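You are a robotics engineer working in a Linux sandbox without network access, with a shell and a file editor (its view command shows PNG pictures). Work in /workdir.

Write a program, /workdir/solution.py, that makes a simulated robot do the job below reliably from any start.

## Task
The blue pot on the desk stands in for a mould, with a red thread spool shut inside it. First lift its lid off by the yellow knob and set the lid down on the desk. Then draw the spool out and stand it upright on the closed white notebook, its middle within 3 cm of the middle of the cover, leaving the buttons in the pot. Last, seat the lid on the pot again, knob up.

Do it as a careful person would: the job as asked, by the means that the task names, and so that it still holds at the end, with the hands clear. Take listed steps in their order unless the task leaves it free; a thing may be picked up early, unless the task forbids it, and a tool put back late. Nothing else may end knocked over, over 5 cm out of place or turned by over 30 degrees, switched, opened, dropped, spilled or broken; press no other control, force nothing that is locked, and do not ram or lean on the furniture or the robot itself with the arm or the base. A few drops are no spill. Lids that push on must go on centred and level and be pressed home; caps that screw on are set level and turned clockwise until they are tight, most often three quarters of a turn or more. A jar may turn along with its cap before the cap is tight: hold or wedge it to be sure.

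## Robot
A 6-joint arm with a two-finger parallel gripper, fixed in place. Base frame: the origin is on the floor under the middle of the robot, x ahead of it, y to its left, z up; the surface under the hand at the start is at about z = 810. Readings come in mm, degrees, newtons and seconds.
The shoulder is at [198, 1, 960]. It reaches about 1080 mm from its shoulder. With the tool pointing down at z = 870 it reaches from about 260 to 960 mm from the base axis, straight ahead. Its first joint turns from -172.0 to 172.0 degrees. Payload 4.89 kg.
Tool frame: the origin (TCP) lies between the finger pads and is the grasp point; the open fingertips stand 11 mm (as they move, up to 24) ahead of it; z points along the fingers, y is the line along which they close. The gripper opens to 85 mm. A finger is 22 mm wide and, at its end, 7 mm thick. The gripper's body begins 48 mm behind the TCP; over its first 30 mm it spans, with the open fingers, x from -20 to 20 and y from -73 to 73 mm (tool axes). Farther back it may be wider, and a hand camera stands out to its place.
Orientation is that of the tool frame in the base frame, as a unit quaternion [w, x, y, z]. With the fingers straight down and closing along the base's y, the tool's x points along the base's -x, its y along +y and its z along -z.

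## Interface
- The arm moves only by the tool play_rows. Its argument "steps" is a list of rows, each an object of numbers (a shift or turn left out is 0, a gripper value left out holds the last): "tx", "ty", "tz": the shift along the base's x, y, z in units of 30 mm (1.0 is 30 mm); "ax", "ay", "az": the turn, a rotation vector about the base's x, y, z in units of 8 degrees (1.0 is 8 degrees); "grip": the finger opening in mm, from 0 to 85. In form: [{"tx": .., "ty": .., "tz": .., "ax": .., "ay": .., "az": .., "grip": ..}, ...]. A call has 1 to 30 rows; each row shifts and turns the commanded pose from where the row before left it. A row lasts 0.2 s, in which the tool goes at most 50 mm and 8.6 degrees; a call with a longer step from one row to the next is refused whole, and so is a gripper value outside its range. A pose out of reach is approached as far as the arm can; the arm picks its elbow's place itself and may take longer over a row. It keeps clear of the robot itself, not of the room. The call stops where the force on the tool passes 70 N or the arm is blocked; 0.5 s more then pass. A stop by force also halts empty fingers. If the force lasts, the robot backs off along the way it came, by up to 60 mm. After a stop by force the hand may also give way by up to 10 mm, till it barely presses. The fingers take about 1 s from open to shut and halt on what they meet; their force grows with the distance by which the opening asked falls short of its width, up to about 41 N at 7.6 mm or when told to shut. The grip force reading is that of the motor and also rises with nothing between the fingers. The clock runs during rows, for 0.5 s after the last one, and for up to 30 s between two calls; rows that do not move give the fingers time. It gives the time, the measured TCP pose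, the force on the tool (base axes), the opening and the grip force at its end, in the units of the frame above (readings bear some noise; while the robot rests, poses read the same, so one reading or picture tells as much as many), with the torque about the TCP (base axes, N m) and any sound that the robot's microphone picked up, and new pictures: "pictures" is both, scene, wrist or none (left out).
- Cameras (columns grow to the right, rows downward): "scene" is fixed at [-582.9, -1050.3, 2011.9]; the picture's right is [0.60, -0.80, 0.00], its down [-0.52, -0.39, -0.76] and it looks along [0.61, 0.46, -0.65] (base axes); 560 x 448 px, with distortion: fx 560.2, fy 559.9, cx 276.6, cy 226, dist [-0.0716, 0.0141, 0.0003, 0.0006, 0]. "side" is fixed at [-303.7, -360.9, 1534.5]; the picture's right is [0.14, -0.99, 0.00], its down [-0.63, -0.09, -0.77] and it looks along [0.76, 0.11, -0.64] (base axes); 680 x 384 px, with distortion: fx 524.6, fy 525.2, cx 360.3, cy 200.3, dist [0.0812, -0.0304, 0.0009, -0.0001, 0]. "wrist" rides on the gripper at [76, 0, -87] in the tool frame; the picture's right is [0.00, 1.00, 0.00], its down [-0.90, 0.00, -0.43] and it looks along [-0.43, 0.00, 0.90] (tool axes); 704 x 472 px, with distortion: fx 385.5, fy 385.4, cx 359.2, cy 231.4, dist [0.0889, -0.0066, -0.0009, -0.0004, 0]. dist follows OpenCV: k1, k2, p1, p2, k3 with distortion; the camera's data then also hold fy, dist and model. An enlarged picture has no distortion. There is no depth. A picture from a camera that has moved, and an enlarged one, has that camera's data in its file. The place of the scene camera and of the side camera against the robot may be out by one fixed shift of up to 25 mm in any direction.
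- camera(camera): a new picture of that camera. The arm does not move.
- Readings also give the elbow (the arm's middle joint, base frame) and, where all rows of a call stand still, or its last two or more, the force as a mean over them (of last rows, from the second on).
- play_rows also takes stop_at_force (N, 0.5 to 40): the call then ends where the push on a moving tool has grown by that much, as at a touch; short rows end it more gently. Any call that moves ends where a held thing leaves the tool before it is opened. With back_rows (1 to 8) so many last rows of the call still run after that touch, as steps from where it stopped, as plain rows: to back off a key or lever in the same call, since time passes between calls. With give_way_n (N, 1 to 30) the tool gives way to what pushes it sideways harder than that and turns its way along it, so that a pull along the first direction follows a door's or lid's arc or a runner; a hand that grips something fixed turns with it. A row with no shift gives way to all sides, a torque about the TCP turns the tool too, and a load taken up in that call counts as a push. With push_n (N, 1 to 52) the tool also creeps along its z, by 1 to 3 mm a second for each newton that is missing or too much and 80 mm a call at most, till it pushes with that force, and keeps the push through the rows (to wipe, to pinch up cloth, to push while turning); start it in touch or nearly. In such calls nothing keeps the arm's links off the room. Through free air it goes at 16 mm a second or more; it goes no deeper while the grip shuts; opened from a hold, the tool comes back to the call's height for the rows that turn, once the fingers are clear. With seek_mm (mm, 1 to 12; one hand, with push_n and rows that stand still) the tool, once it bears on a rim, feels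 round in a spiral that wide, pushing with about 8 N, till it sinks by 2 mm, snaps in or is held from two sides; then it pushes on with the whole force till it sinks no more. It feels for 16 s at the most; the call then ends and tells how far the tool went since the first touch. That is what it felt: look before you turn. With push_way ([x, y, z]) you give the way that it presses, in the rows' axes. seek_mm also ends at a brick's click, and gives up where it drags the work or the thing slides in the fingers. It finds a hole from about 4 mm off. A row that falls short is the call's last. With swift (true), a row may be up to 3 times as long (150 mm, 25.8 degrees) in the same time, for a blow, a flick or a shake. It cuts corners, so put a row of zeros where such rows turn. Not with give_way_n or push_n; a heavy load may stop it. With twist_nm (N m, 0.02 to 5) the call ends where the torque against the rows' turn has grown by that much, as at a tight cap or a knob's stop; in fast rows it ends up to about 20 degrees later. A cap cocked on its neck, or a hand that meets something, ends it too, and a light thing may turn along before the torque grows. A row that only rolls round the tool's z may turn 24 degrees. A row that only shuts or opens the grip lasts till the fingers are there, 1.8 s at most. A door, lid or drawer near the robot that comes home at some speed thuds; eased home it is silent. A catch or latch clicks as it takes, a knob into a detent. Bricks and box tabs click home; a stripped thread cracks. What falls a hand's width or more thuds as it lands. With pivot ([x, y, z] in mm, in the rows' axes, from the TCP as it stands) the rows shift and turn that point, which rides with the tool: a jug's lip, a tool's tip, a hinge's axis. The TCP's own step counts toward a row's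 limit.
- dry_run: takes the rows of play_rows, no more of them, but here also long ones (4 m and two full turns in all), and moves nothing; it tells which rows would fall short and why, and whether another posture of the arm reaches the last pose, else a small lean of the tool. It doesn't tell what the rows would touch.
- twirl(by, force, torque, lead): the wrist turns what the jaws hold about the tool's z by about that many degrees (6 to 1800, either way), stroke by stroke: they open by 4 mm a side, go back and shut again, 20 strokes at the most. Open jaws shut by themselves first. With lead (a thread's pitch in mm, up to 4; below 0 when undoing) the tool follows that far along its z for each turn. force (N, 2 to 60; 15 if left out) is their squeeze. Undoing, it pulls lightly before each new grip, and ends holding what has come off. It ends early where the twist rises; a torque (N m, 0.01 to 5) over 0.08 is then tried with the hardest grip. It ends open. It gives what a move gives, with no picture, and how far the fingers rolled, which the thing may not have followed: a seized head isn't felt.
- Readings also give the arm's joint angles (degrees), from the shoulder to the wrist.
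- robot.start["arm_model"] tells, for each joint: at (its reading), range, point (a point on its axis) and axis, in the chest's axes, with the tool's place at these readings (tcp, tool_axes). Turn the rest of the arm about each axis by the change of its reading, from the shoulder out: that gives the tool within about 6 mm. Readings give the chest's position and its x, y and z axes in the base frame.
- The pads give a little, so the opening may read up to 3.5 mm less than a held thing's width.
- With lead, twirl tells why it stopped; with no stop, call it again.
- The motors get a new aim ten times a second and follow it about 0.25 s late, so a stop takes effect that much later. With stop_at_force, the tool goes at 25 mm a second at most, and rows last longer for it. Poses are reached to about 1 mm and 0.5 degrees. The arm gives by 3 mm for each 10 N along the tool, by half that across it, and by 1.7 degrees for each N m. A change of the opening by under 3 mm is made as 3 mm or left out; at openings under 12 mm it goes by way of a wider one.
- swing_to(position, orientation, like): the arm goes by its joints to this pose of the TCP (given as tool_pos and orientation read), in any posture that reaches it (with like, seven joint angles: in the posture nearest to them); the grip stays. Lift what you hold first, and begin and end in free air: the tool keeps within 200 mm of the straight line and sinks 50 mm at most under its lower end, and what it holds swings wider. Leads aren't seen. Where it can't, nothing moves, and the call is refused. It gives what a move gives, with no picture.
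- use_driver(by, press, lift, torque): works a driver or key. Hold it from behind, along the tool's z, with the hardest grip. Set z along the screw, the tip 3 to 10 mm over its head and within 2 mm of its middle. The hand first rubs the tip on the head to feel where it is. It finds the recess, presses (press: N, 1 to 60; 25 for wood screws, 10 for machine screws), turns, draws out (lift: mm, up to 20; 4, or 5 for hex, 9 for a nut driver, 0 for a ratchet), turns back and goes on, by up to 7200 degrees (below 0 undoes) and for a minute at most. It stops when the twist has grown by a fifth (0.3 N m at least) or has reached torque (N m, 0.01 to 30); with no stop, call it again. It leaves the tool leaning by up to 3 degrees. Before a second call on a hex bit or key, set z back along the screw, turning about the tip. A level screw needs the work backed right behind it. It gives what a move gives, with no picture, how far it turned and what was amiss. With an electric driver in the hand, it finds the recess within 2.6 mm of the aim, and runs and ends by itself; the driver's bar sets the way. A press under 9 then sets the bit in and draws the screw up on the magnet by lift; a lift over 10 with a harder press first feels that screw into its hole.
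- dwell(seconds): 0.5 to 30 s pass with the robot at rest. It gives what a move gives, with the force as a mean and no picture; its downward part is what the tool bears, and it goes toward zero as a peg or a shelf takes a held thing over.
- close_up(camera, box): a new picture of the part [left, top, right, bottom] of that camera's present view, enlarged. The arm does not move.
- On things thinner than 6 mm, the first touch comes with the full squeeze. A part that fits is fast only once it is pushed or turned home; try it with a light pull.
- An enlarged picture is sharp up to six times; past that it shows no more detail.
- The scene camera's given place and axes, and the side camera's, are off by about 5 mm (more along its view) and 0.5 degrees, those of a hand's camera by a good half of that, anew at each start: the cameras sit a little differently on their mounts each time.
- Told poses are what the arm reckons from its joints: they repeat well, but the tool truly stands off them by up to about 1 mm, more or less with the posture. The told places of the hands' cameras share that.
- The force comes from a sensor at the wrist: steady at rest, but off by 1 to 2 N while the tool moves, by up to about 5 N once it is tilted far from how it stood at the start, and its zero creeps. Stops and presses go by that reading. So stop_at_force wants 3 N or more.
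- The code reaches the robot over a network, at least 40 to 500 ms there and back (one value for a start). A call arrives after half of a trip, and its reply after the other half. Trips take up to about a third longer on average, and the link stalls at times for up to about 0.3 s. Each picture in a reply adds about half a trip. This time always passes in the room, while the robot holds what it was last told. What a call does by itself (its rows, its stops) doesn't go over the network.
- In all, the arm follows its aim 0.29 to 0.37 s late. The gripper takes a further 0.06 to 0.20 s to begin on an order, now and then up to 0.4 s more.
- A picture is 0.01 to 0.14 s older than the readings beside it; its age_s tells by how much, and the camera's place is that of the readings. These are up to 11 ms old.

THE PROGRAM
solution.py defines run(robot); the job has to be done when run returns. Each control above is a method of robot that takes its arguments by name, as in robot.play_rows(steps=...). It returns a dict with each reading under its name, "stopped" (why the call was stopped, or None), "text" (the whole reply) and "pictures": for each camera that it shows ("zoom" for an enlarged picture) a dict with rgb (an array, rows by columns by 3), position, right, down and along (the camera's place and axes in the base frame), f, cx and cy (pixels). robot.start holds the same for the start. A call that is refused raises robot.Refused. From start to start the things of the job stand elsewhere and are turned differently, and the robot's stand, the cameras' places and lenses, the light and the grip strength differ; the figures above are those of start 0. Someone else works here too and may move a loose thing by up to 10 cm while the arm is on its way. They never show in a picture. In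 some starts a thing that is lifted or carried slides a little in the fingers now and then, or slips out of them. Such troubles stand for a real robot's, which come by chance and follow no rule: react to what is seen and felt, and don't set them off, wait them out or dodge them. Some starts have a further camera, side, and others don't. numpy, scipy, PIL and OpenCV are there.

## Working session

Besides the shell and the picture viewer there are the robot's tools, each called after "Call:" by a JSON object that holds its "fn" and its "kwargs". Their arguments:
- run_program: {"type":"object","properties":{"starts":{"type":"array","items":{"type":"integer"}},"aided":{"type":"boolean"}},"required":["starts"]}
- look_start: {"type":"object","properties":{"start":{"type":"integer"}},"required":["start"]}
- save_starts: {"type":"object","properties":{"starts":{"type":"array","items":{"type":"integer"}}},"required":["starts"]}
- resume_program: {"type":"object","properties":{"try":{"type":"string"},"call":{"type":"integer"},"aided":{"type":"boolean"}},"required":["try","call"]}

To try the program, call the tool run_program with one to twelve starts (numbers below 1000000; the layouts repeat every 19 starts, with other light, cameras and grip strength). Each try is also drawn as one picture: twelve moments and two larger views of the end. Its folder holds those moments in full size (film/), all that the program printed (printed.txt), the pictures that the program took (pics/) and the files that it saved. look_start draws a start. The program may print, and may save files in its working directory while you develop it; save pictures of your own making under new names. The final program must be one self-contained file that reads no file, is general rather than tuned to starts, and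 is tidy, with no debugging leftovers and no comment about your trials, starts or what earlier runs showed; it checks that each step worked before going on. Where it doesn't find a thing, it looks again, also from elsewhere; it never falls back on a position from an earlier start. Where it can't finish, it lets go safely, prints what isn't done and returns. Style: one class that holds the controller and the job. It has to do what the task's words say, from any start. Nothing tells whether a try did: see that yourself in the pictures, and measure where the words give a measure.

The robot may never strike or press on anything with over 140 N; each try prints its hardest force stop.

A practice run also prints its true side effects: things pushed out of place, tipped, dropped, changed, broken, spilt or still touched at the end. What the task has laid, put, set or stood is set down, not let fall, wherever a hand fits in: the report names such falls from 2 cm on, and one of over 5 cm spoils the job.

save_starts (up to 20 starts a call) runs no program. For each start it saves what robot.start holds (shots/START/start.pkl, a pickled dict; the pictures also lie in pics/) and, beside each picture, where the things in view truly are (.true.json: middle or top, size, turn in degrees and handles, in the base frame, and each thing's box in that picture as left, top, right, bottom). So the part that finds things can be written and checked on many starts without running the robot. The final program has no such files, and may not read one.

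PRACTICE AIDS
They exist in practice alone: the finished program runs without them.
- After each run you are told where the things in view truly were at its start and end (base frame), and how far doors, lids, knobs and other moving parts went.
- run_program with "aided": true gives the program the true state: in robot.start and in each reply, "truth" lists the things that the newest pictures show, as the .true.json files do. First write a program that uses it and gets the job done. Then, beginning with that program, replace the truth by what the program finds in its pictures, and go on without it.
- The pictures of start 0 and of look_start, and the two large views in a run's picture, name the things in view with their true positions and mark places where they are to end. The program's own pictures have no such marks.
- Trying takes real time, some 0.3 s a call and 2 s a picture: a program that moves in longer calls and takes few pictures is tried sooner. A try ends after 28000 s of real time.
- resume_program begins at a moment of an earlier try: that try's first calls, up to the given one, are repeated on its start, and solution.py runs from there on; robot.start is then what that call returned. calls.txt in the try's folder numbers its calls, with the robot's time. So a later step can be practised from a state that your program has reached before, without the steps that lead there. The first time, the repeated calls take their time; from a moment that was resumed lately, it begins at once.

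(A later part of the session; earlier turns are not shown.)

View /workdir/runs/032_start2007/film.png

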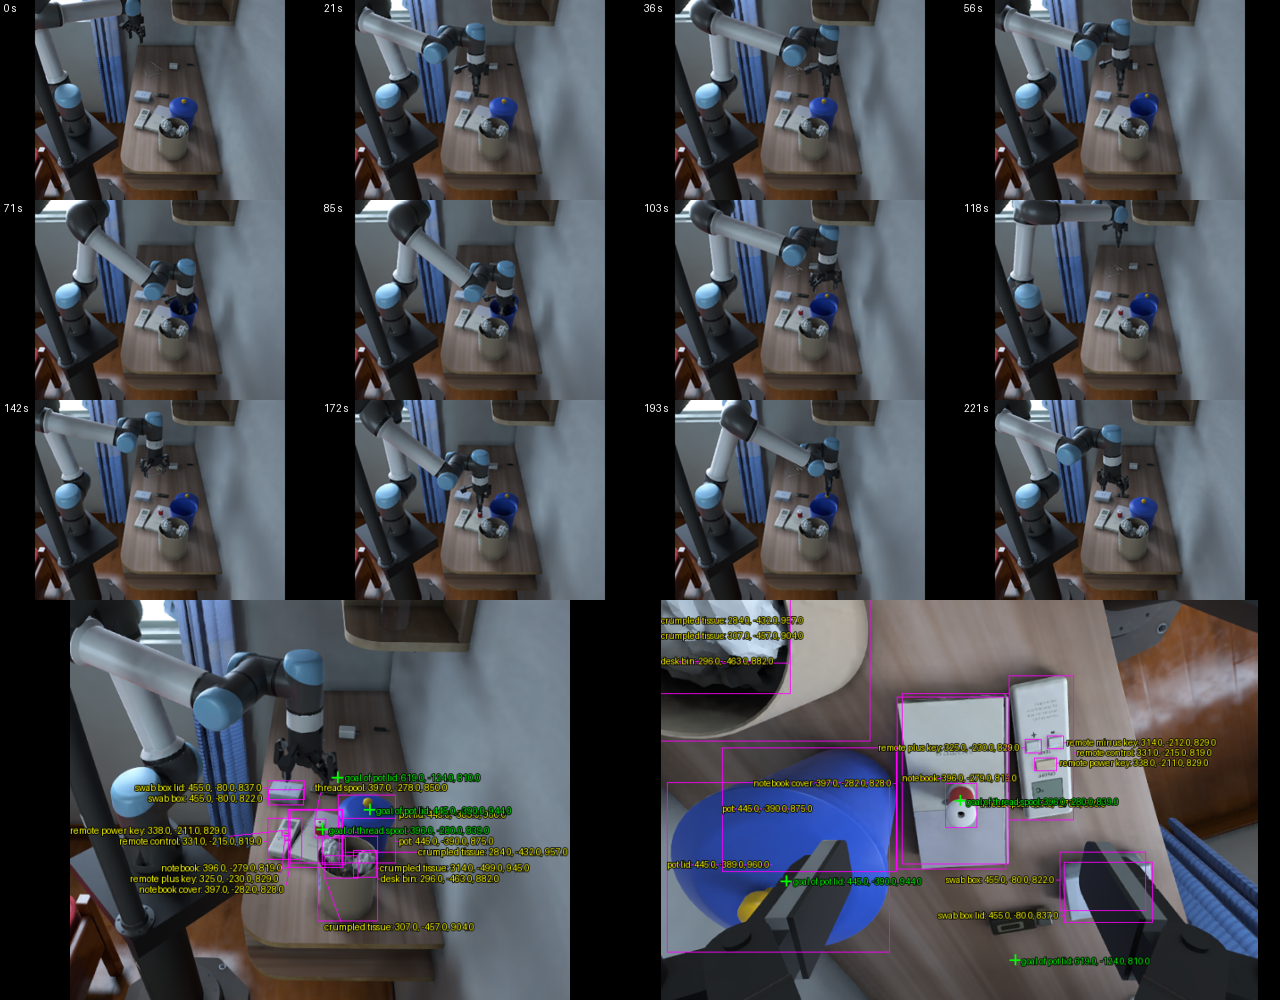

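```bash
cd /workdir && cat runs/032_start2007/printed.txt; cmp runs/032_start2007/solution.py solution.py && echo "same as tried"; for d in runs/032_*; do echo "== $d"; cat $d/printed.txt; done; grep -n -i -E "open\(|pickle|truth|imwrite|start ?[0-9]|trial|debug|TODO" solution.py; sed -n 1,420p solution.py
```

```text
stand spool: a move ended early (stopped in row 11: the held thing left the tool; the commanded pose is now the measured one)
Done: the spool stands on the notebook and the lid is seated.
same as tried
== runs/032_start2001
Done: the spool stands on the notebook and the lid is seated.
== runs/032_start2002
Done: the spool stands on the notebook and the lid is seated.
== runs/032_start2003
Done: the spool stands on the notebook and the lid is seated.
== runs/032_start2004
Done: the spool stands on the notebook and the lid is seated.
== runs/032_start2005
Done: the spool stands on the notebook and the lid is seated.
== runs/032_start2006
Done: the spool stands on the notebook and the lid is seated.
== runs/032_start2007
stand spool: a move ended early (stopped in row 11: the held thing left the tool; the commanded pose is now the measured one)
Done: the spool stands on the notebook and the lid is seated.
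== runs/032_start2008
Done: the spool stands on the notebook and the lid is seated.
== runs/032_start2009
Done: the spool stands on the notebook and the lid is seated.
== runs/032_start2010
Done: the spool stands on the notebook and the lid is seated.
== runs/032_start2012
Done: the spool stands on the notebook and the lid is seated.
== runs/032_start2014
Done: the spool stands on the notebook and the lid is seated.
688:                trial = np.r_[values, pose[free:]]
689:                return misfit(trial[[0, 1, 3]], axis_of(trial))
"""Lift the lid off the pot, stand the spool on the notebook and seat the lid again.

Lengths are in mm, angles in degrees and forces in N.  A pose is [x, y, z, yaw, pitch, roll].
With all three angles zero the fingers point down and the hand's camera looks towards +x;
a positive pitch raises the camera.
"""
import cv2
import numpy as np
from scipy.ndimage import maximum_filter1d
from scipy.optimize import least_squares, minimize
from scipy.spatial.transform import Rotation

DESK = 810.0
CRUISE = DESK + 235            # TCP height: fingers over the things, wrist under the shelf
REACH = (340.0, 850.0)         # comfortable distances of the TCP from the robot
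WRIST = 242.0                  # the wrist's middle, behind the TCP
FINGER_TIP = 24.4              # nearly shut fingertips, ahead of the TCP
FINGERS_DOWN = Rotation.from_quat([0, 1, 0, 0])
UP = np.array([0.0, 0.0, 1.0])

POT_RADIUS, POT_RIM = 68.0, DESK + 131
RIM_PERIOD = 360 / 14          # the inside of the rim is a polygon
LID_RADIUS = 69.0
LID_EDGE, LID_FOOT = 32.0, 40.0    # the lid's edge and underside, below the knob's middle
KNOB_RADIUS, KNOB_SEATED = 10.4, DESK + 165
KNOB_GRIP = 14.0               # TCP above the knob's middle
SPOOL_RADIUS, SPOOL_HALF = 14.0, 21.5
THREAD_RADIUS, THREAD_HALF, FLANGE = 11.6, 16.0, 5.0
SPOOL_TOP_IN_POT = DESK + 50.5
PINCH, FULL_GRIP = 7.0, 33.0   # how much of the spool the fingers cover, in the pot and outside
BOOK_LENGTH, BOOK_WIDTH, COVER = 185.0, 99.0, DESK + 18

CROWDED = 600.0                # a grasp's cost from which the hand is taken not to fit
CELL = 4.0                     # of the height map
LEVELS = (190, 170, 150, 130, 110, 90, 75, 60, 45, 32, 22, 12, 0)
# Hue, its tolerance, least saturation and least value.
COLOURS = {"yellow": (48, 14, 0.55, 0.12), "blue": (228, 14, 0.58, 0.03),
           "red": (349, 19, 0.5, 0.07)}

# What the hand carries, as balls [x, y, z, radius] in the tool frame.
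NO_LOAD = np.empty((0, 4))
SPOOL_LOAD = np.array([[0, 0, 25, 15], [0, 0, 46, 15]], float)
LID_LOAD = np.array([[r * np.cos(a), r * np.sin(a), 44, 10]
                     for r in (30, 60) for a in np.radians(range(0, 360, 20))])


class MouldJob:
    """Finds the things with the cameras, moves them, and checks each step."""

    def __init__(self, robot):
        self.robot = robot
        joints = robot.start["joint angles"]
        self.pose = np.array([0, 0, 0, joints[0] - joints[-1], 0, 0], float)
        self.read(robot.start, 1.0)
        self.home = self.pose
        self.mount = np.zeros(6)       # how the hand's camera stands off its told place
        self.lid_radius = LID_RADIUS   # as that camera sees it
        self.held = 0                  # the least opening at which the load is still in the hand
        self.failed_grasps = set()
        self.failed_swings = []        # places at which the spool could not be tipped up
        self.hopeless = False
        self.pot = self.lid = self.spool = self.book = self.parking = None
        self.desk_colour = self.facing = self.wall = None
        self.overview = self.cells = self.heights = self.bare = self.things = None

    # ------------------------------------------------------------------ small geometry

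    @staticmethod
    def wrap(angle):
        return (angle + 180) % 360 - 180

    @staticmethod
    def heading(vector):
        return np.degrees(np.arctan2(vector[1], vector[0]))

    @staticmethod
    def towards(angle):
        return np.array([np.cos(np.radians(angle)), np.sin(np.radians(angle))])

    @staticmethod
    def apart(a, b):
        """Horizontal distance."""
        return np.linalg.norm(np.asarray(a)[..., :2] - np.asarray(b)[..., :2], axis=-1)

    @staticmethod
    def at(xy, z, yaw, pitch=0.0):
        return np.array([xy[0], xy[1], z, yaw, pitch, 0.0])

    @staticmethod
    def rotation(pose):
        return Rotation.from_euler("ZYX", pose[3:], degrees=True) * FINGERS_DOWN

    @staticmethod
    def raised(pose, by):
        return pose + [0, 0, by, 0, 0, 0]

    def backed(self, pose, by):
        """The pose, drawn back along the fingers."""
        return pose - np.r_[self.rotation(pose).apply(UP) * by, 0, 0, 0]

    def overhead(self, pose):
        """The pose at the greatest height at which the wrist stays under the shelf."""
        return self.raised(pose, CRUISE - min(1.5 * abs(pose[4]), 30) - pose[2])

    @staticmethod
    def require(condition, trouble):
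        if not condition:
            raise RuntimeError(trouble)

    def insist(self, condition, trouble):
        """Like require, for a trouble that another try can't mend."""
        self.hopeless = not condition
        self.require(condition, trouble)

    # ------------------------------------------------------------------ moving

    def read(self, reply, trust):
        """Take in a reply and draw the reckoned pose towards the measured one."""
        self.reply = reply
        turn = Rotation.from_quat(np.roll(reply["orientation"], -1)) * FINGERS_DOWN.inv()
        self.measured = np.r_[reply["tool_pos"], turn.as_euler("ZYX", degrees=True)]
        self.measured[3] = self.pose[3] + self.wrap(self.measured[3] - self.pose[3])
        self.pose = self.pose + trust * (self.measured - self.pose)

    def play(self, goals, stride, trust=0.4, grip=None, look=False, **options):
        """Go through the poses in straight lines.  False if the arm stopped short."""
        track = [self.pose]
        for goal in goals:
            change = np.abs(goal - track[-1])
            count = np.ceil(max(np.linalg.norm(change[:3]) / stride, change[3:].sum() / 8, 1))
            track.extend(np.linspace(track[-1], goal, int(count) + 1)[1:])
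        rows = []
        for a, b in zip(track, track[1:]):
            turn = (self.rotation(b) * self.rotation(a).inv()).as_rotvec(degrees=True)
            values = np.r_[(b - a)[:3] / 30, turn / 8].tolist()
            rows.append(dict(zip(("tx", "ty", "tz", "ax", "ay", "az"), values)))
        if grip is not None:
            rows[0]["grip"] = grip
        for first in range(0, len(rows), 30):
            last = min(first + 30, len(rows))
            pictures = "wrist" if look and last == len(rows) else "none"
            reply = self.robot.play_rows(steps=rows[first:last], pictures=pictures, **options)
            if reply["stopped"] or np.linalg.norm(reply["tool_pos"] - track[last][:3]) > 6:
                self.pose = track[(first + last) // 2]
                self.read(reply, 1.0)
                return False
            self.pose = track[last]
            self.read(reply, trust)
        return True

    def move(self, *goals, stride=30, grip=None, look=False):
        """Move through free air; with look, return the hand camera's picture at the end."""
        arrived = self.play(goals, stride, grip=grip, look=look)
        self.require(arrived, f"a move ended early ({self.reply['stopped']})")
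        return self.reply["pictures"]["wrist"] if look else None

    def travel(self, goal, grip=None, look=False):
        """Take the empty hand up, across and down to the goal."""
        route = [self.overhead(self.pose), self.overhead(goal), goal]
        if self.apart(goal, self.pose) < 8 and np.abs(goal - self.pose)[3:].max() < 8:
            route = [goal]
        return self.move(*route, grip=grip, look=look)

    def route(self, start, goal, load):
        """Poses that take a load to the goal, no higher than the things on the way make it need."""
        route = np.linspace(start, goal, int(self.apart(goal, start) / 35) + 2)
        route[1:-1, 2] = min(start[2], goal[2])
        for pose in route:
            while pose[2] < self.overhead(pose)[2] and self.crowding(pose, 28, load, 10) > 0:
                pose[2] = min(pose[2] + 6, self.overhead(pose)[2])
        need = maximum_filter1d(route[:, 2], 3)
        route[:, 2] = np.minimum(np.maximum.accumulate(need),
                                 np.maximum.accumulate(need[::-1])[::-1])
        return [*route, goal]

    def carry(self, goal, load):
        return self.move(*self.route(self.pose, goal, load), stride=36, look=True)

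    def feel(self, goal, force=4, stride=3):
        """Move slowly towards the goal.  True if something was touched on the way."""
        return not self.play([goal], stride, trust=0.0, stop_at_force=force)

    def press(self, depth):
        """Aim a little below where the hand rests, so that it bears on what it touches."""
        self.play([self.raised(self.pose, -depth)], 1, trust=0.0)

    def jaws(self, opening):
        self.read(self.robot.play_rows(steps=[{"grip": opening}]), 0.0)
        return self.reply["grip_width"]

    def look(self):
        return self.robot.camera(camera="wrist")["pictures"]["wrist"]

    def grip(self, opening, least, most):
        """Close the fingers on a thing whose width lies between the two limits."""
        self.require(least < self.jaws(opening) < most, "the fingers did not close on the thing")
        self.held = least

    def holding(self):
        if "left the tool" in (self.reply["stopped"] or "") or self.reply["grip_width"] < self.held:
            self.held = 0
        return self.held > 0

    def touch_down(self, lowest):
        """Lower the load until it rests on something, and return the TCP's height there."""
        touched = self.feel(self.raised(self.pose, lowest - self.pose[2]), force=3.5)
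        self.require(self.holding(), "the load slipped out of the fingers")
        self.require(touched, "nothing was felt under the load")
        return self.measured[2]

    def release(self):
        """Open the fingers a little and draw them clear."""
        self.jaws(min(self.reply["grip_width"] + 16, 85))
        self.held = 0
        self.move(self.backed(self.pose, 45), stride=15)

    def let_go(self):
        """After a trouble: set down whatever is held, open and rise."""
        in_pot = self.pot is not None and self.apart(self.pose, self.pot) < POT_RADIUS
        if self.holding():
            self.feel(self.raised(self.pose, DESK + FINGER_TIP - self.pose[2]), stride=5)
        if self.held or not in_pot:    # a hand that opens wide within the rim wedges in it
            self.jaws(min(self.reply["grip_width"] + (3 if in_pot else 16), 85))
        self.held = 0
        if self.pose[2] < CRUISE - 60:
            self.play([self.backed(self.pose, 30)], 15)
        self.play([self.overhead(self.pose)], 30)
        self.play([self.at(self.pose, CRUISE, self.pose[3])], 30)

    # ------------------------------------------------------------------ camera geometry

    def viewpoint(self, picture, mount=None):
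        """A hand picture's true place and axes (rows: right, down, along)."""
        mount = self.mount if mount is None else mount
        axes = np.array([picture["right"], picture["down"], picture["along"]], float)
        turn = Rotation.from_rotvec(mount[3:], degrees=True).as_matrix()
        return picture["position"] + mount[:3] @ axes, turn @ axes

    def rays(self, picture, pixels, mount=None):
        eye, axes = self.viewpoint(picture, mount)
        lens = np.array([[picture["f"], 0, picture["cx"]],
                         [0, picture.get("fy", picture["f"]), picture["cy"]], [0, 0, 1]], float)
        flat = cv2.undistortPoints(np.array(pixels, float).reshape(-1, 1, 2), lens,
                                   np.array(picture.get("dist", np.zeros(5)), float))[:, 0]
        ways = np.c_[flat, np.ones(len(flat))] @ axes
        return eye, ways / np.linalg.norm(ways, axis=1, keepdims=True)

    def on_plane(self, picture, pixels, z):
        eye, ways = self.rays(picture, pixels)
        return eye + ways * (z - eye[2]) / np.minimum(ways[:, 2:], -1e-3)

    def project(self, picture, points):
        """The pixels of points; far outside the picture for points that can't be seen."""
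        eye, axes = self.viewpoint(picture)
        x, y, depth = np.moveaxis((points - eye) @ axes.T, -1, 0)
        x, y = np.clip(np.array([x, y]) / np.maximum(depth, 1e-3), -1.5, 1.5)
        k1, k2, p1, p2, k3 = picture.get("dist", np.zeros(5))
        r2 = x * x + y * y
        radial = 1 + r2 * (k1 + r2 * (k2 + r2 * k3))
        u = x * radial + 2 * p1 * x * y + p2 * (r2 + 2 * x * x)
        v = y * radial + 2 * p2 * x * y + p1 * (r2 + 2 * y * y)
        return np.stack([picture["f"] * u + picture["cx"],
                         picture.get("fy", picture["f"]) * v + picture["cy"]], axis=-1)

    def from_above(self, picture, image, cells, z):
        """An image of the picture's size, laid out on a grid of cells at height z."""
        pixels = self.project(picture, np.dstack([cells, np.full(cells.shape[:2], z)]))
        return cv2.remap(image.astype(np.float32), pixels.astype(np.float32), None,
                         cv2.INTER_LINEAR)

    @staticmethod
    def grid(middle, half, step):
        span = np.arange(-half, half + step / 2, step)
        return np.dstack(np.meshgrid(middle[0] + span, middle[1] + span))

    # ------------------------------------------------------------------ colours and outlines

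    @staticmethod
    def mask(picture, colour):
        hue, tolerance, saturation, value = COLOURS[colour]
        smooth = cv2.GaussianBlur(picture["rgb"].astype(np.float32) / 255, (0, 0), 0.7)
        h, s, v = cv2.split(cv2.cvtColor(smooth, cv2.COLOR_RGB2HSV))
        return ((np.abs((h - hue + 180) % 360 - 180) < tolerance) & (s > saturation)
                & (v > value)).astype(np.uint8)

    @staticmethod
    def tones(picture):
        """Redness, yellowness and brightness, all as logarithms."""
        smooth = np.log(cv2.GaussianBlur(picture["rgb"].astype(np.float32), (0, 0), 1.5) + 4)
        red, green, blue = cv2.split(smooth)
        return red - green, green - blue, (red + green + blue) / 3

    @staticmethod
    def outlines(mask, least):
        """The outlines of a mask's blobs of at least that many pixels, the largest first."""
        found = cv2.findContours(mask, cv2.RETR_EXTERNAL, cv2.CHAIN_APPROX_NONE)[0]
        return [outline[:, 0].astype(np.float32)
                for outline in sorted(found, key=cv2.contourArea, reverse=True)
                if cv2.contourArea(outline) >= least]

    def bare_desk(self, picture):
        """The pixels that show the desk's own top: large smooth regions of its colour."""
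        redness, yellowness, brightness = self.tones(picture)
        redness = cv2.GaussianBlur(redness, (0, 0), 1.5) - self.desk_colour[0]
        slope = np.hypot(*np.gradient(brightness))
        smooth = (redness > -0.045) & (redness < 0.14) & (slope < max(0.035, 4 * np.median(slope)))
        smooth &= np.abs(yellowness - self.desk_colour[1]) < 0.2
        kernel = np.ones((5, 5), np.uint8)
        count, regions = cv2.connectedComponents(
            cv2.morphologyEx(smooth.astype(np.uint8), cv2.MORPH_OPEN, kernel), connectivity=4)
        areas = np.bincount(regions.ravel(), minlength=count)
        means = np.bincount(regions.ravel(), redness.ravel(), count) / np.maximum(areas, 1)
        desk = (areas > 1500) & (means > -0.02) & (np.arange(count) > 0)
        return cv2.dilate(desk[regions].astype(np.uint8), kernel)

    def pale_and_dark(self, picture):
        """The smooth pale pixels and the dark ones, among those less red than the desk."""
        redness, _, brightness = self.tones(picture)
        cool = redness < self.desk_colour[0] - 0.1
        smooth = np.hypot(*np.gradient(brightness)) < 0.05
        brightness -= self.desk_colour[2]
        return cool & smooth & (brightness > 0.15), cool & (brightness < -0.2)

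    def bare_cover(self, picture):
        """The pixels that show the notebook's cover, once its place is known."""
        region = np.zeros(picture["rgb"].shape[:2], np.uint8)
        if self.book is not None:
            places = self.cells[self.on_notebook(self.cells)]
            pixels = self.project(picture, np.c_[places, np.full(len(places), COVER)])
            cv2.fillConvexPoly(region, cv2.convexHull(pixels.astype(np.int32)), 1)
        return region & self.pale_and_dark(picture)[0]

    def learn_desk_colour(self, pictures):
        """The desk is the redder of the two large classes of greyish pixels."""
        tones = np.hstack([np.reshape(self.tones(p), (3, -1))[:, ::7] for p in pictures])
        tones = tones[:, np.abs(tones[0]) < 0.3]
        split = tones[0].mean()
        for _ in range(10):
            redder = tones[0] > split
            split = (tones[0, redder].mean() + tones[0, ~redder].mean()) / 2
        self.desk_colour = np.median(tones[:, redder], axis=1)

    # ------------------------------------------------------------------ finding the lid

    def knob_outline(self, picture):
        """The outline of the largest yellow blob that is set in blue, or None."""
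        blue = self.mask(picture, "blue")
        ring = self.towards(np.arange(0, 360, 15)).T
        for outline in self.outlines(self.mask(picture, "yellow"), 3):
            middle, radius = cv2.minEnclosingCircle(outline)
            pixels = (middle + ring * (1.3 * radius + 3)).astype(np.float32)
            if cv2.remap(blue, pixels[None], None, cv2.INTER_NEAREST).mean() > 0.25:
                return outline
        return None

    def knob_in(self, picture):
        """The knob's middle, from the cone of rays that graze it, or None."""
        outline = self.knob_outline(picture)
        if outline is None or len(outline) < 30:
            return None
        eye, ways = self.rays(picture, outline)
        keep = np.ones(len(ways), bool)
        for _ in range(4):
            axis = np.linalg.lstsq(ways[keep], np.ones(keep.sum()), rcond=None)[0]
            half_angle = np.arccos(min(1 / np.linalg.norm(axis), 1))
            axis /= np.linalg.norm(axis)
            off = np.abs(np.arccos(np.clip(ways @ axis, -1, 1)) - half_angle)
            keep = off <= max(2.2 * np.median(off), 1 / picture["f"])
        return eye + axis * KNOB_RADIUS / np.sin(half_angle + 0.5 / picture["f"])

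    def rough_knob(self, pictures, z):
        """Where the first of the pictures that shows the knob puts it at height z, or None."""
        for picture in pictures:
            outline = self.knob_outline(picture)
            if outline is not None:
                place = self.on_plane(picture, outline.mean(axis=0), z)[0]
                if np.hypot(*place[:2]) < REACH[1] + 150:
                    return place
        return None

    def lid_in(self, picture):
        """The knob's place and the lid's tilt, from the knob's ray and the lid's edge, or None."""
        knob = self.knob_in(picture)
        edges = self.outlines(self.mask(picture, "blue"), 500)
        if knob is None or not edges:
            return None
        pixel = tuple(self.project(picture, knob).tolist())
        edge = max(edges, key=lambda outline: cv2.pointPolygonTest(outline, pixel, True))
        eye, ways = self.rays(picture, edge[::3])

        def gaps(guess):
            normal = np.r_[guess[1:], 1.0] / np.linalg.norm(np.r_[guess[1:], 1.0])
            middle = (knob - eye) * guess[0] - LID_EDGE * normal
            points = ways * (middle @ normal / (ways @ normal))[:, None]
            return np.linalg.norm(points - middle, axis=1) - self.lid_radius

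        best = min(([scale, x, y] for scale in np.arange(0.85, 1.25, 0.02)
                    for x in (0, -0.12, 0.12) for y in (0, -0.12, 0.12)),
                   key=lambda guess: np.minimum(np.abs(gaps(guess)), 4).sum())
        for slack in (3, 1, 0.5):
            best = least_squares(gaps, best, loss="arctan", f_scale=slack).x
        place, tilt = eye + (knob - eye) * best[0], np.degrees(np.arctan(np.hypot(*best[1:])))
        plausible = DESK + 15 < place[2] < KNOB_SEATED + 20 and tilt < 35
        return (place, tilt) if plausible and np.mean(np.abs(gaps(best)) < 1.5) > 0.25 else None

    def circle_in(self, picture, z, radius):
        """The middle of the best blue circle of that radius at height z, or None."""
        random = np.random.default_rng(0)
        best, best_count = None, 0
        for outline in self.outlines(self.mask(picture, "blue"), 2000):
            points = self.on_plane(picture, outline, z)[:, :2]
            a, b = points[random.integers(len(points), size=(2, 400))]
            half = np.linalg.norm(b - a, axis=1, keepdims=True) / 2 + 1e-6
            inward = (b - a)[:, ::-1] * [1, -1] / (2 * half)
            middles = (a + b) / 2 + inward * np.sqrt(np.maximum(radius ** 2 - half ** 2, 0))
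            votes = np.abs(self.apart(points[None], middles[:, None]) - radius) < 2
            middle, size = middles[votes.sum(axis=1).argmax()], radius
            for slack in (3, 2, 1, 1):
                on = points[np.abs(self.apart(points, middle) - size) < slack]
                fit = np.linalg.lstsq(np.c_[2 * on, np.ones(len(on))], (on ** 2).sum(axis=1),
```

```bash
cd /workdir && sed -n 420,800p solution.py
```

```text
                fit = np.linalg.lstsq(np.c_[2 * on, np.ones(len(on))], (on ** 2).sum(axis=1),
                                      rcond=None)[0]
                middle, size = fit[:2], np.sqrt(max(fit[2] + fit[:2] @ fit[:2], 0))
            sectors = len(np.unique(self.heading((on - middle).T) // 10))
            if sectors >= 16 and abs(size - radius) < 4 and sectors > best_count:
                best, best_count = middle, sectors
        return best

    def calibrate(self, pictures):
        """Fit the camera's mount so that all views of the seated knob meet.  False if not."""
        knobs = [self.knob_in(picture) for picture in pictures]
        if any(knob is None for knob in knobs):
            return False
        pixels = [self.project(picture, knob) for picture, knob in zip(pictures, knobs)]

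        def misses(guess):
            knob = np.r_[guess[6:], KNOB_SEATED]
            rays = [self.rays(p, pixel, guess[:6]) for p, pixel in zip(pictures, pixels)]
            return np.r_[np.ravel([np.cross(way[0], knob - eye) for eye, way in rays]),
                         guess[:3] / 30, guess[3:6] / 3]

        fit = least_squares(misses, np.r_[np.zeros(6), knobs[-1][:2]])
        if np.linalg.norm(fit.fun) > 1.5:
            return False
        self.mount, self.pot = fit.x[:6], fit.x[6:]
        self.lid = np.r_[self.pot, KNOB_SEATED]
        seen = self.lid_in(pictures[-1])
        if seen is not None:
            eye = self.viewpoint(pictures[-1])[0]
            self.lid_radius *= (eye[2] - KNOB_SEATED) / (eye[2] - seen[0][2])
        return seen is not None

    # ------------------------------------------------------------------ the desk and its things

    def map_desk(self, pictures):
        """Bound the height of everything: space is free on a ray to the bare desk or cover."""
        self.cells = self.grid(self.pot, 720, CELL)
        self.heights = np.full(self.cells.shape[:2], float(LEVELS[0]))
        masks = [(self.bare_desk(picture), self.bare_cover(picture)) for picture in pictures]
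        for level in LEVELS:
            for picture, (desk, cover) in zip(pictures, masks):
                free = desk | cover if DESK + level > COVER else desk
                self.heights[self.from_above(picture, free, self.cells, DESK + level) > 0.5] = level
        parts = cv2.connectedComponents((self.heights == 0).astype(np.uint8))[1]
        self.bare = parts == np.bincount(parts[parts > 0]).argmax()
        if self.wall is None:
            hull = cv2.convexHull(self.cells[self.bare].astype(np.float32))[:, 0]
            angles = self.heading(self.pot) + np.arange(-50, 50, 0.5)
            self.facing = angles[((hull - self.pot) @ self.towards(angles)).max(axis=0).argmin()]
            self.wall = (hull @ self.towards(self.facing)).max()
        depths = self.from_wall(self.cells)
        self.heights[(depths > np.percentile(depths[self.bare], 93)) & (self.heights > 32)] = 32
        self.heights += DESK

    def from_wall(self, xy):
        return self.wall - np.asarray(xy)[..., :2] @ self.towards(self.facing)

    def in_reach(self, xy):
        distance = self.apart(xy, [0, 0])
        return (distance > REACH[0]) & (distance < REACH[1])

    def view(self, xy, yaw, back=0.0):
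        """A picture from cruising height, with the hand that far short of the place."""
        place = xy[:2] - back * self.towards(yaw)
        place = place - max(115 - self.from_wall(place), 0) * self.towards(self.facing)
        place = place * np.clip(np.hypot(*place), *REACH) / np.hypot(*place)
        return self.travel(self.at(place, CRUISE, yaw), grip=85, look=True)

    def survey(self, pictures=(), off_wall=290):
        """Look over the desk from over the pot and from along its front, and map it."""
        pictures = list(pictures) or [self.view(self.pot, self.facing + turn) for turn in (-75, 75)]
        front = self.pot - (off_wall - self.from_wall(self.pot)) * self.towards(self.facing)
        for offset in (0, -230, -460, 230, 460):
            place = front + offset * self.towards(self.facing + 90)
            ahead = self.apart(self.cells, place + 110 * self.towards(self.facing)) < 90
            if offset == 0 or self.bare[ahead].mean() > 0.3:
                pictures.append(self.view(place, self.facing))
                self.map_desk(pictures)
        return pictures

    def notebook_in(self, pictures, near, half):
        """The middle and long axis of the smooth pale rectangle of the cover's size, or None."""
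        cells = self.grid(near, half + 110, 2)
        votes, weight = 0, 1e-3
        for picture in pictures:
            pale, dark = self.pale_and_dark(picture)
            shown = (self.mask(picture, "blue") | self.mask(picture, "red") | dark) == 0
            votes += self.from_above(picture, np.where(pale, 1, -1) * shown, cells, COVER)
            weight += self.from_above(picture, shown, cells, COVER)
        votes = votes / np.maximum(weight, 1) * (self.from_wall(cells) > 0)
        offsets, best = self.grid([0, 0], 116, 2), (0.5, None)
        for angle in range(0, 180, 3):
            outside = np.maximum(np.abs(offsets @ self.towards(angle)) - BOOK_LENGTH / 2,
                                 np.abs(offsets @ self.towards(angle + 90)) - BOOK_WIDTH / 2)
            inner, border = outside < -2, (outside > 0) & (outside < 10)
            kernel = 0.65 * inner / inner.sum() - 0.35 * border / border.sum()
            scores = cv2.filter2D(votes.astype(np.float32), -1, kernel,
                                  borderType=cv2.BORDER_CONSTANT)
            if scores.max() > best[0]:
                best = scores.max(), np.r_[cells.reshape(-1, 2)[scores.argmax()], angle]
        return best[1]

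    def find_notebook(self, pictures, near, half):
        """Take the notebook's place from the pictures.  False if they don't show it."""
        book = self.notebook_in(pictures, near, half)
        self.book = self.book if book is None else book
        return book is not None

    def on_notebook(self, xy):
        offset = np.asarray(xy)[..., :2] - self.book[:2]
        return ((np.abs(offset @ self.towards(self.book[2])) < BOOK_LENGTH / 2)
                & (np.abs(offset @ self.towards(self.book[2] + 90)) < BOOK_WIDTH / 2))

    def note_things(self, lid=True):
        """Make the map to plan with: the height bounds, with the known shapes put in."""
        self.heights[self.on_notebook(self.cells)] = COVER
        self.things = self.heights.copy()
        from_pot = self.apart(self.cells, self.pot)
        self.things[(from_pot < POT_RADIUS + 25) & (self.things > POT_RIM)] = POT_RIM
        self.things[from_pot < POT_RADIUS] = POT_RIM
        if self.spool is not None:
            self.things[self.apart(self.cells, self.spool) < 90] = COVER + 2 * SPOOL_HALF + 5
        if lid:
            from_lid = self.apart(self.cells, self.lid)
            self.things[from_lid < LID_RADIUS] = self.lid[2] - 12
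            self.things[from_lid < KNOB_RADIUS + CELL] = self.lid[2] + 12

    def crowding(self, pose, opening, load=NO_LOAD, margin=5.0, support=DESK):
        """How far the hand, wrist and load come within the margin of things and the wall."""
        pad = opening / 2
        side = np.array([[7, pad + 3.5, 20, 4], [-7, pad + 3.5, 20, 4], [0, pad + 4, 5, 8],
                         [0, pad + 8, -12, 12], [0, pad + 10, -35, 19], [0, 33 + pad / 2, -62, 20]])
        balls = np.vstack([side, side * [1, -1, 1, 1], load,
                           [[0, 0, -65, 24], [0, 0, -105, 42], [0, 0, -150, 44], [0, 0, -195, 50],
                            [0, 0, -245, 62], [76, 0, -92, 22], [55, 0, -115, 18]]])
        turn = self.rotation(pose)
        centres = pose[:3] + turn.apply(balls[:, :3])
        right = np.r_[self.towards(self.heading(pose) - 90), 0]
        inward = np.cross(turn.apply(UP), right)
        wrist = pose[:3] - WRIST * turn.apply(UP) + 100 * inward / np.linalg.norm(inward)
        centres = np.vstack([centres, wrist, wrist + 127 * right])
        radii = np.r_[balls[:, 3], 55, 60]
        gaps = self.from_wall(centres)
        for index, (centre, radius) in enumerate(zip(centres, radii + margin)):
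            first = np.maximum((centre[:2] - radius - self.cells[0, 0]) // CELL, 0).astype(int)
            last = first + int(2 * radius / CELL) + 2
            window = np.s_[first[1]:last[1], first[0]:last[0]]
            tall = self.things[window] > max(support + 5, centre[2] - radius)
            if tall.any():
                over = np.maximum(centre[2] - self.things[window][tall], 0)
                distance = np.hypot(self.apart(self.cells[window][tall], centre), over).min()
                gaps[index] = min(gaps[index], distance)
        return np.maximum(margin + radii - gaps, 0).sum()

    def roomiest_yaw(self, xy, z, opening, support=DESK, wish=None):
        """The yaw near the wished one that leaves the upright hand most room there."""
        wish = self.facing if wish is None else wish
        return min(self.facing + np.arange(-90, 91, 15), key=lambda yaw: abs(yaw - wish) / 15
                   + self.crowding(self.at(xy, z, yaw), opening, margin=15, support=support))

    def room(self):
        """For each cell, how far the bare desk reaches round it."""
        bare = self.bare & ~self.on_notebook(self.cells)
        return cv2.distanceTransform(bare.astype(np.uint8), cv2.DIST_L2, 5) * CELL

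    def choose_parking(self):
        """A bare patch for the lid: roomy, off the wall, and not far from the pot."""
        room = self.room()
        fit = (room > LID_RADIUS + 5) & (self.from_wall(self.cells) > 100)
        fit &= self.in_reach(self.cells)
        self.require(fit.any(), "no free patch of desk was found for the lid")
        from_pot = np.abs(self.apart(self.cells, self.pot) - 3 * LID_RADIUS)
        score = 8 * np.minimum(room, LID_RADIUS + 30) - from_pot
        self.parking = self.cells[fit][score[fit].argmax()]

    # ------------------------------------------------------------------ finding the spool

    def spool_top_in(self, picture):
        """The middle of the pale disc on the pot's dark floor, or None."""
        cells = self.grid(self.pot, 48, 0.25)
        pale = np.sqrt(picture["rgb"][..., :2].mean(axis=2) + 4)
        pale = self.from_above(picture, pale, cells, SPOOL_TOP_IN_POT)
        offset = self.apart(self.grid([0, 0], 17, 0.25), [0, 0]) - SPOOL_RADIUS
        inner, outer = (offset > -3.5) & (offset < 0), (offset > 0) & (offset < 3)
        scores = cv2.filter2D(pale, -1, inner / inner.sum() - outer / outer.sum())
        scores[self.apart(cells, self.pot) > 30] = 0
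        return cells.reshape(-1, 2)[scores.argmax()] if scores.max() > 1.6 else None

    def spool_lies_in_pot(self, picture):
        """Thread shows on the pot's floor only if the spool has fallen over there."""
        cells = self.grid(self.pot, 52, 1)
        red = self.from_above(picture, self.mask(picture, "red"), cells, DESK + 25)
        return red[self.apart(cells, self.pot) < 52].sum() > 100

    def threads_in(self, picture):
        """The places over the desk of red blobs that are no larger than the thread."""
        places = []
        for outline in self.outlines(self.mask(picture, "red"), 25):
            flat = self.on_plane(picture, outline, DESK + 22)
            middle = flat.mean(axis=0)
            if (8 < self.apart(flat, middle).max() < 40 and self.from_wall(middle) > 0
                    and self.apart(self.cells[self.bare], middle).min() < 100):
                places.append(middle)
        return places

    def spool_shapes(self, picture, middle, axis):
        """Points in the picture that span the thread, and the flange that hides part of it."""
        if axis @ (self.viewpoint(picture)[0] - middle) < 0:
            axis = -axis
        ring = self.towards(np.arange(0, 360, 18)).T @ np.linalg.svd(axis[None])[2][1:]
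        rings = ((-THREAD_HALF, THREAD_RADIUS), (THREAD_HALF, THREAD_RADIUS),
                 (SPOOL_HALF - FLANGE, SPOOL_RADIUS), (SPOOL_HALF, SPOOL_RADIUS))
        points = np.array([middle + along * axis + radius * ring for along, radius in rings])
        return self.project(picture, points).reshape(2, -1, 2)

    def thread_misfit(self, pictures, near):
        """A function that tells how badly a pose of the spool explains the red pixels."""
        patches = []
        for picture in pictures:
            corner = self.project(picture, near)
            size = int(110 * picture["f"] / np.linalg.norm(near - picture["position"]))
            corner = np.round(corner - size / 2)
            cut = np.float32([[1, 0, -corner[0]], [0, 1, -corner[1]]])
            red, shown = (cv2.warpAffine(image.astype(np.float32), cut, (size, size)) for image in
                          (self.mask(picture, "red"), 1 - self.mask(picture, "blue")))
            patches.append((picture, corner, red, shown))

        def misfit(middle, axis):
            wrong = total = 0.0
            for picture, corner, red, shown in patches:
                drawn = np.zeros(np.multiply(red.shape, 3), np.uint8)
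                for shape, value in zip(self.spool_shapes(picture, middle, axis), (255, 0)):
                    hull = cv2.convexHull((((shape - corner) * 3 + 1) * 16).astype(np.int32))
                    cv2.fillConvexPoly(drawn, hull, value, shift=4)
                drawn = cv2.resize(drawn, red.shape, interpolation=cv2.INTER_AREA) / 255 * shown
                wrong += np.abs(drawn - red).sum()
                total += (drawn + red).sum()
            return wrong / (total + 1)

        return misfit

    def hole_evidence(self, pictures, face, axis):
        """Above zero if that end of the spool shows a hole, below if it's plain, zero if unseen."""
        scores = []
        for picture in pictures:
            sight = picture["position"] - face
            if sight @ axis > 0.25 * np.linalg.norm(sight):
                size = int(5 * picture["f"] / np.linalg.norm(sight)) * 2 + 1
                disc = cv2.getStructuringElement(cv2.MORPH_ELLIPSE, (size, size))
                green = cv2.GaussianBlur(picture["rgb"][..., 1].astype(np.float32), (0, 0), 0.7)
                filled = cv2.morphologyEx(green, cv2.MORPH_CLOSE, disc)
                pixel = tuple(self.project(picture, face).tolist())
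                dip, pale = (cv2.getRectSubPix(image, (size, size), pixel)[disc > 0].max()
                             for image in (filled - green, filled))
                scores.append(dip / pale - 0.25)
        return max(scores, default=0.0)

    def fit_spool(self, pictures, near):
        """The middle and axis that explain the pictures best, favouring poses of plain rest."""
        misfit = self.thread_misfit(pictures, near)

        def axis_of(pose):
            level, rise = self.towards(4 * pose[4])
            return np.r_[level * self.towards(4 * pose[2]), rise]

        def refine(pose, free, steps):
            """Vary the first so many of x, y, azimuth / 4, z and elevation / 4."""
            def cost(values):
                trial = np.r_[values, pose[free:]]
                return misfit(trial[[0, 1, 3]], axis_of(trial))
            simplex = pose[:free] + np.vstack([np.zeros(free), 4 * np.eye(free)])
            fit = minimize(cost, pose[:free], method="Nelder-Mead",
                           options={"initial_simplex": simplex, "maxfev": steps})
            return fit.fun, np.r_[fit.x, pose[free:]]

        ahead = near[:2] + 10 * self.towards(self.facing)
        fits = [refine(np.r_[ahead, 0, z + SPOOL_HALF, 90 / 4], 2, 60) for z in (DESK, COVER)]
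        fits += [refine(np.r_[near[:2], azimuth / 4, z + SPOOL_RADIUS, 0], 3, 90)
                 for z in (DESK, COVER) for azimuth in (0, 60, 120)]
        fits.sort(key=lambda fit: fit[0])
        leaning = [refine(refine(pose, 5, 200)[1], 5, 200) for _, pose in fits[:3]]
        error, pose = min(fits + [(error + 0.06, pose) for error, pose in leaning],
                          key=lambda fit: fit[0])
        self.require(error < 0.35, "the views of the spool did not agree")
        return pose[[0, 1, 3]], axis_of(pose)

    def locate_spool(self, near):
        """The spool's middle, its axis (towards the end with the hole) and the views of it."""
        pictures, places = [], []
        for turn in (0, -65, 65, -110, 110):
            picture = self.view(near, self.facing + turn, back=70)
            seen = [place for place in self.threads_in(picture) if self.apart(place, near) < 130]
            if seen:
                near = seen[0]
                pictures.append(picture)
                places.append(near)
            if len(pictures) == 3:
                break
        self.require(len(pictures) >= 2, "the spool was not seen from two sides")
        middle, axis = self.fit_spool(pictures, np.mean(places, axis=0))
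        axis = max((axis, -axis), key=lambda way:
                   self.hole_evidence(pictures, middle + SPOOL_HALF * way, way))
        return middle, axis, pictures

    # ------------------------------------------------------------------ handling the lid

    def find_lid(self):
        """Bring the open fingers to rest over the knob, once it lies still; return the tilt."""
        for _ in range(3):
            seen = self.lid_in(self.view(self.lid, self.facing))
            if seen is not None:
                break
            rough = self.rough_knob([self.look()], self.lid[2])
            if rough is None:
                rough = self.rough_knob(self.survey(), DESK + LID_FOOT)
            self.require(rough is not None, "the lid's knob was not found")
            self.lid = rough
        for _ in range(6):
            self.require(seen is not None, "the lid was lost from view")
            self.lid = seen[0]
            self.note_things(lid=False)
            yaw = self.roomiest_yaw(self.lid, self.lid[2] + KNOB_GRIP, 45, self.lid[2] - LID_EDGE)
            hover = self.at(self.lid, self.lid[2] + KNOB_GRIP + 36, yaw)
            seen = self.lid_in(self.travel(hover, grip=45, look=True))
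            if seen is not None and self.apart(seen[0], self.lid) < 5:
                again = self.lid_in(self.look())
                if again is not None and self.apart(again[0], seen[0]) < 1:
                    self.lid = again[0]
                    return again[1]
            seen = self.lid_in(self.view(self.lid, self.facing))
        raise RuntimeError("the lid did not come to rest")

    def take_lid(self):
        """Grip the knob and lift the lid a little.  Returns how its edge showed in the hand."""
        grasp = self.at(self.lid, self.lid[2] + KNOB_GRIP, self.pose[3])
        self.move(self.raised(grasp, 30))
        if self.feel(grasp, stride=5):
            self.require(self.measured[2] < grasp[2] + 7, "the fingers met something over the knob")
            self.move(self.raised(self.pose, 2.5))
        picture = self.look()
        knob, edge = self.knob_in(picture), self.edge_in_hand(picture)
        self.require(knob is not None
                     and self.apart(*self.project(picture, np.array([knob, self.lid]))) < 10,
                     "the knob is not between the fingers")
        self.grip(0, 18, 26)
        self.move(self.raised(self.pose, 16), stride=8)
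        return edge

    def edge_in_hand(self, picture):
        """Where the middle of the lid's edge shows in the tool frame, at the grip, or None."""
        z = self.measured[2] - KNOB_GRIP - LID_EDGE
        middle = self.circle_in(picture, z, self.lid_radius)
        if middle is None:
            return None
        return self.rotation(self.measured).inv().apply(np.r_[middle, z] - self.measured[:3])

    def park_lid(self):
        """Set the held lid down on the free patch of desk."""
        rest = DESK + LID_FOOT + KNOB_GRIP
        self.note_things(lid=False)
        self.lid = np.r_[(self.pose[:2] + self.parking) / 2, DESK + LID_FOOT]
        self.carry(self.at(self.parking, rest + 26, self.roomiest_yaw(self.parking, rest, 45)),
                   LID_LOAD)
        self.lid[:2] = self.parking
        self.touch_down(rest - 8)
        self.release()

    def pot_is_below(self, picture):
        """With the lid held over the pot's place, no blue may show beside the lid."""
        cells = self.grid(self.pot, 170, 2)
        blue = self.from_above(picture, self.mask(picture, "blue"), cells,
                               self.pose[2] - KNOB_GRIP - LID_EDGE)
        return blue[self.apart(cells, self.pot) > LID_RADIUS + 9].sum() < 60

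    def seat_lid(self):
        """Take the lid, press it onto the pot's middle, and return its tilt there."""
        edge_at_rest = self.take_lid()
        self.note_things(lid=False)
        rest = KNOB_SEATED + KNOB_GRIP
        self.lid[:2] = (self.pose[:2] + self.pot) / 2
        picture = self.carry(self.at(self.pot, rest + 16, self.facing), LID_LOAD)
```

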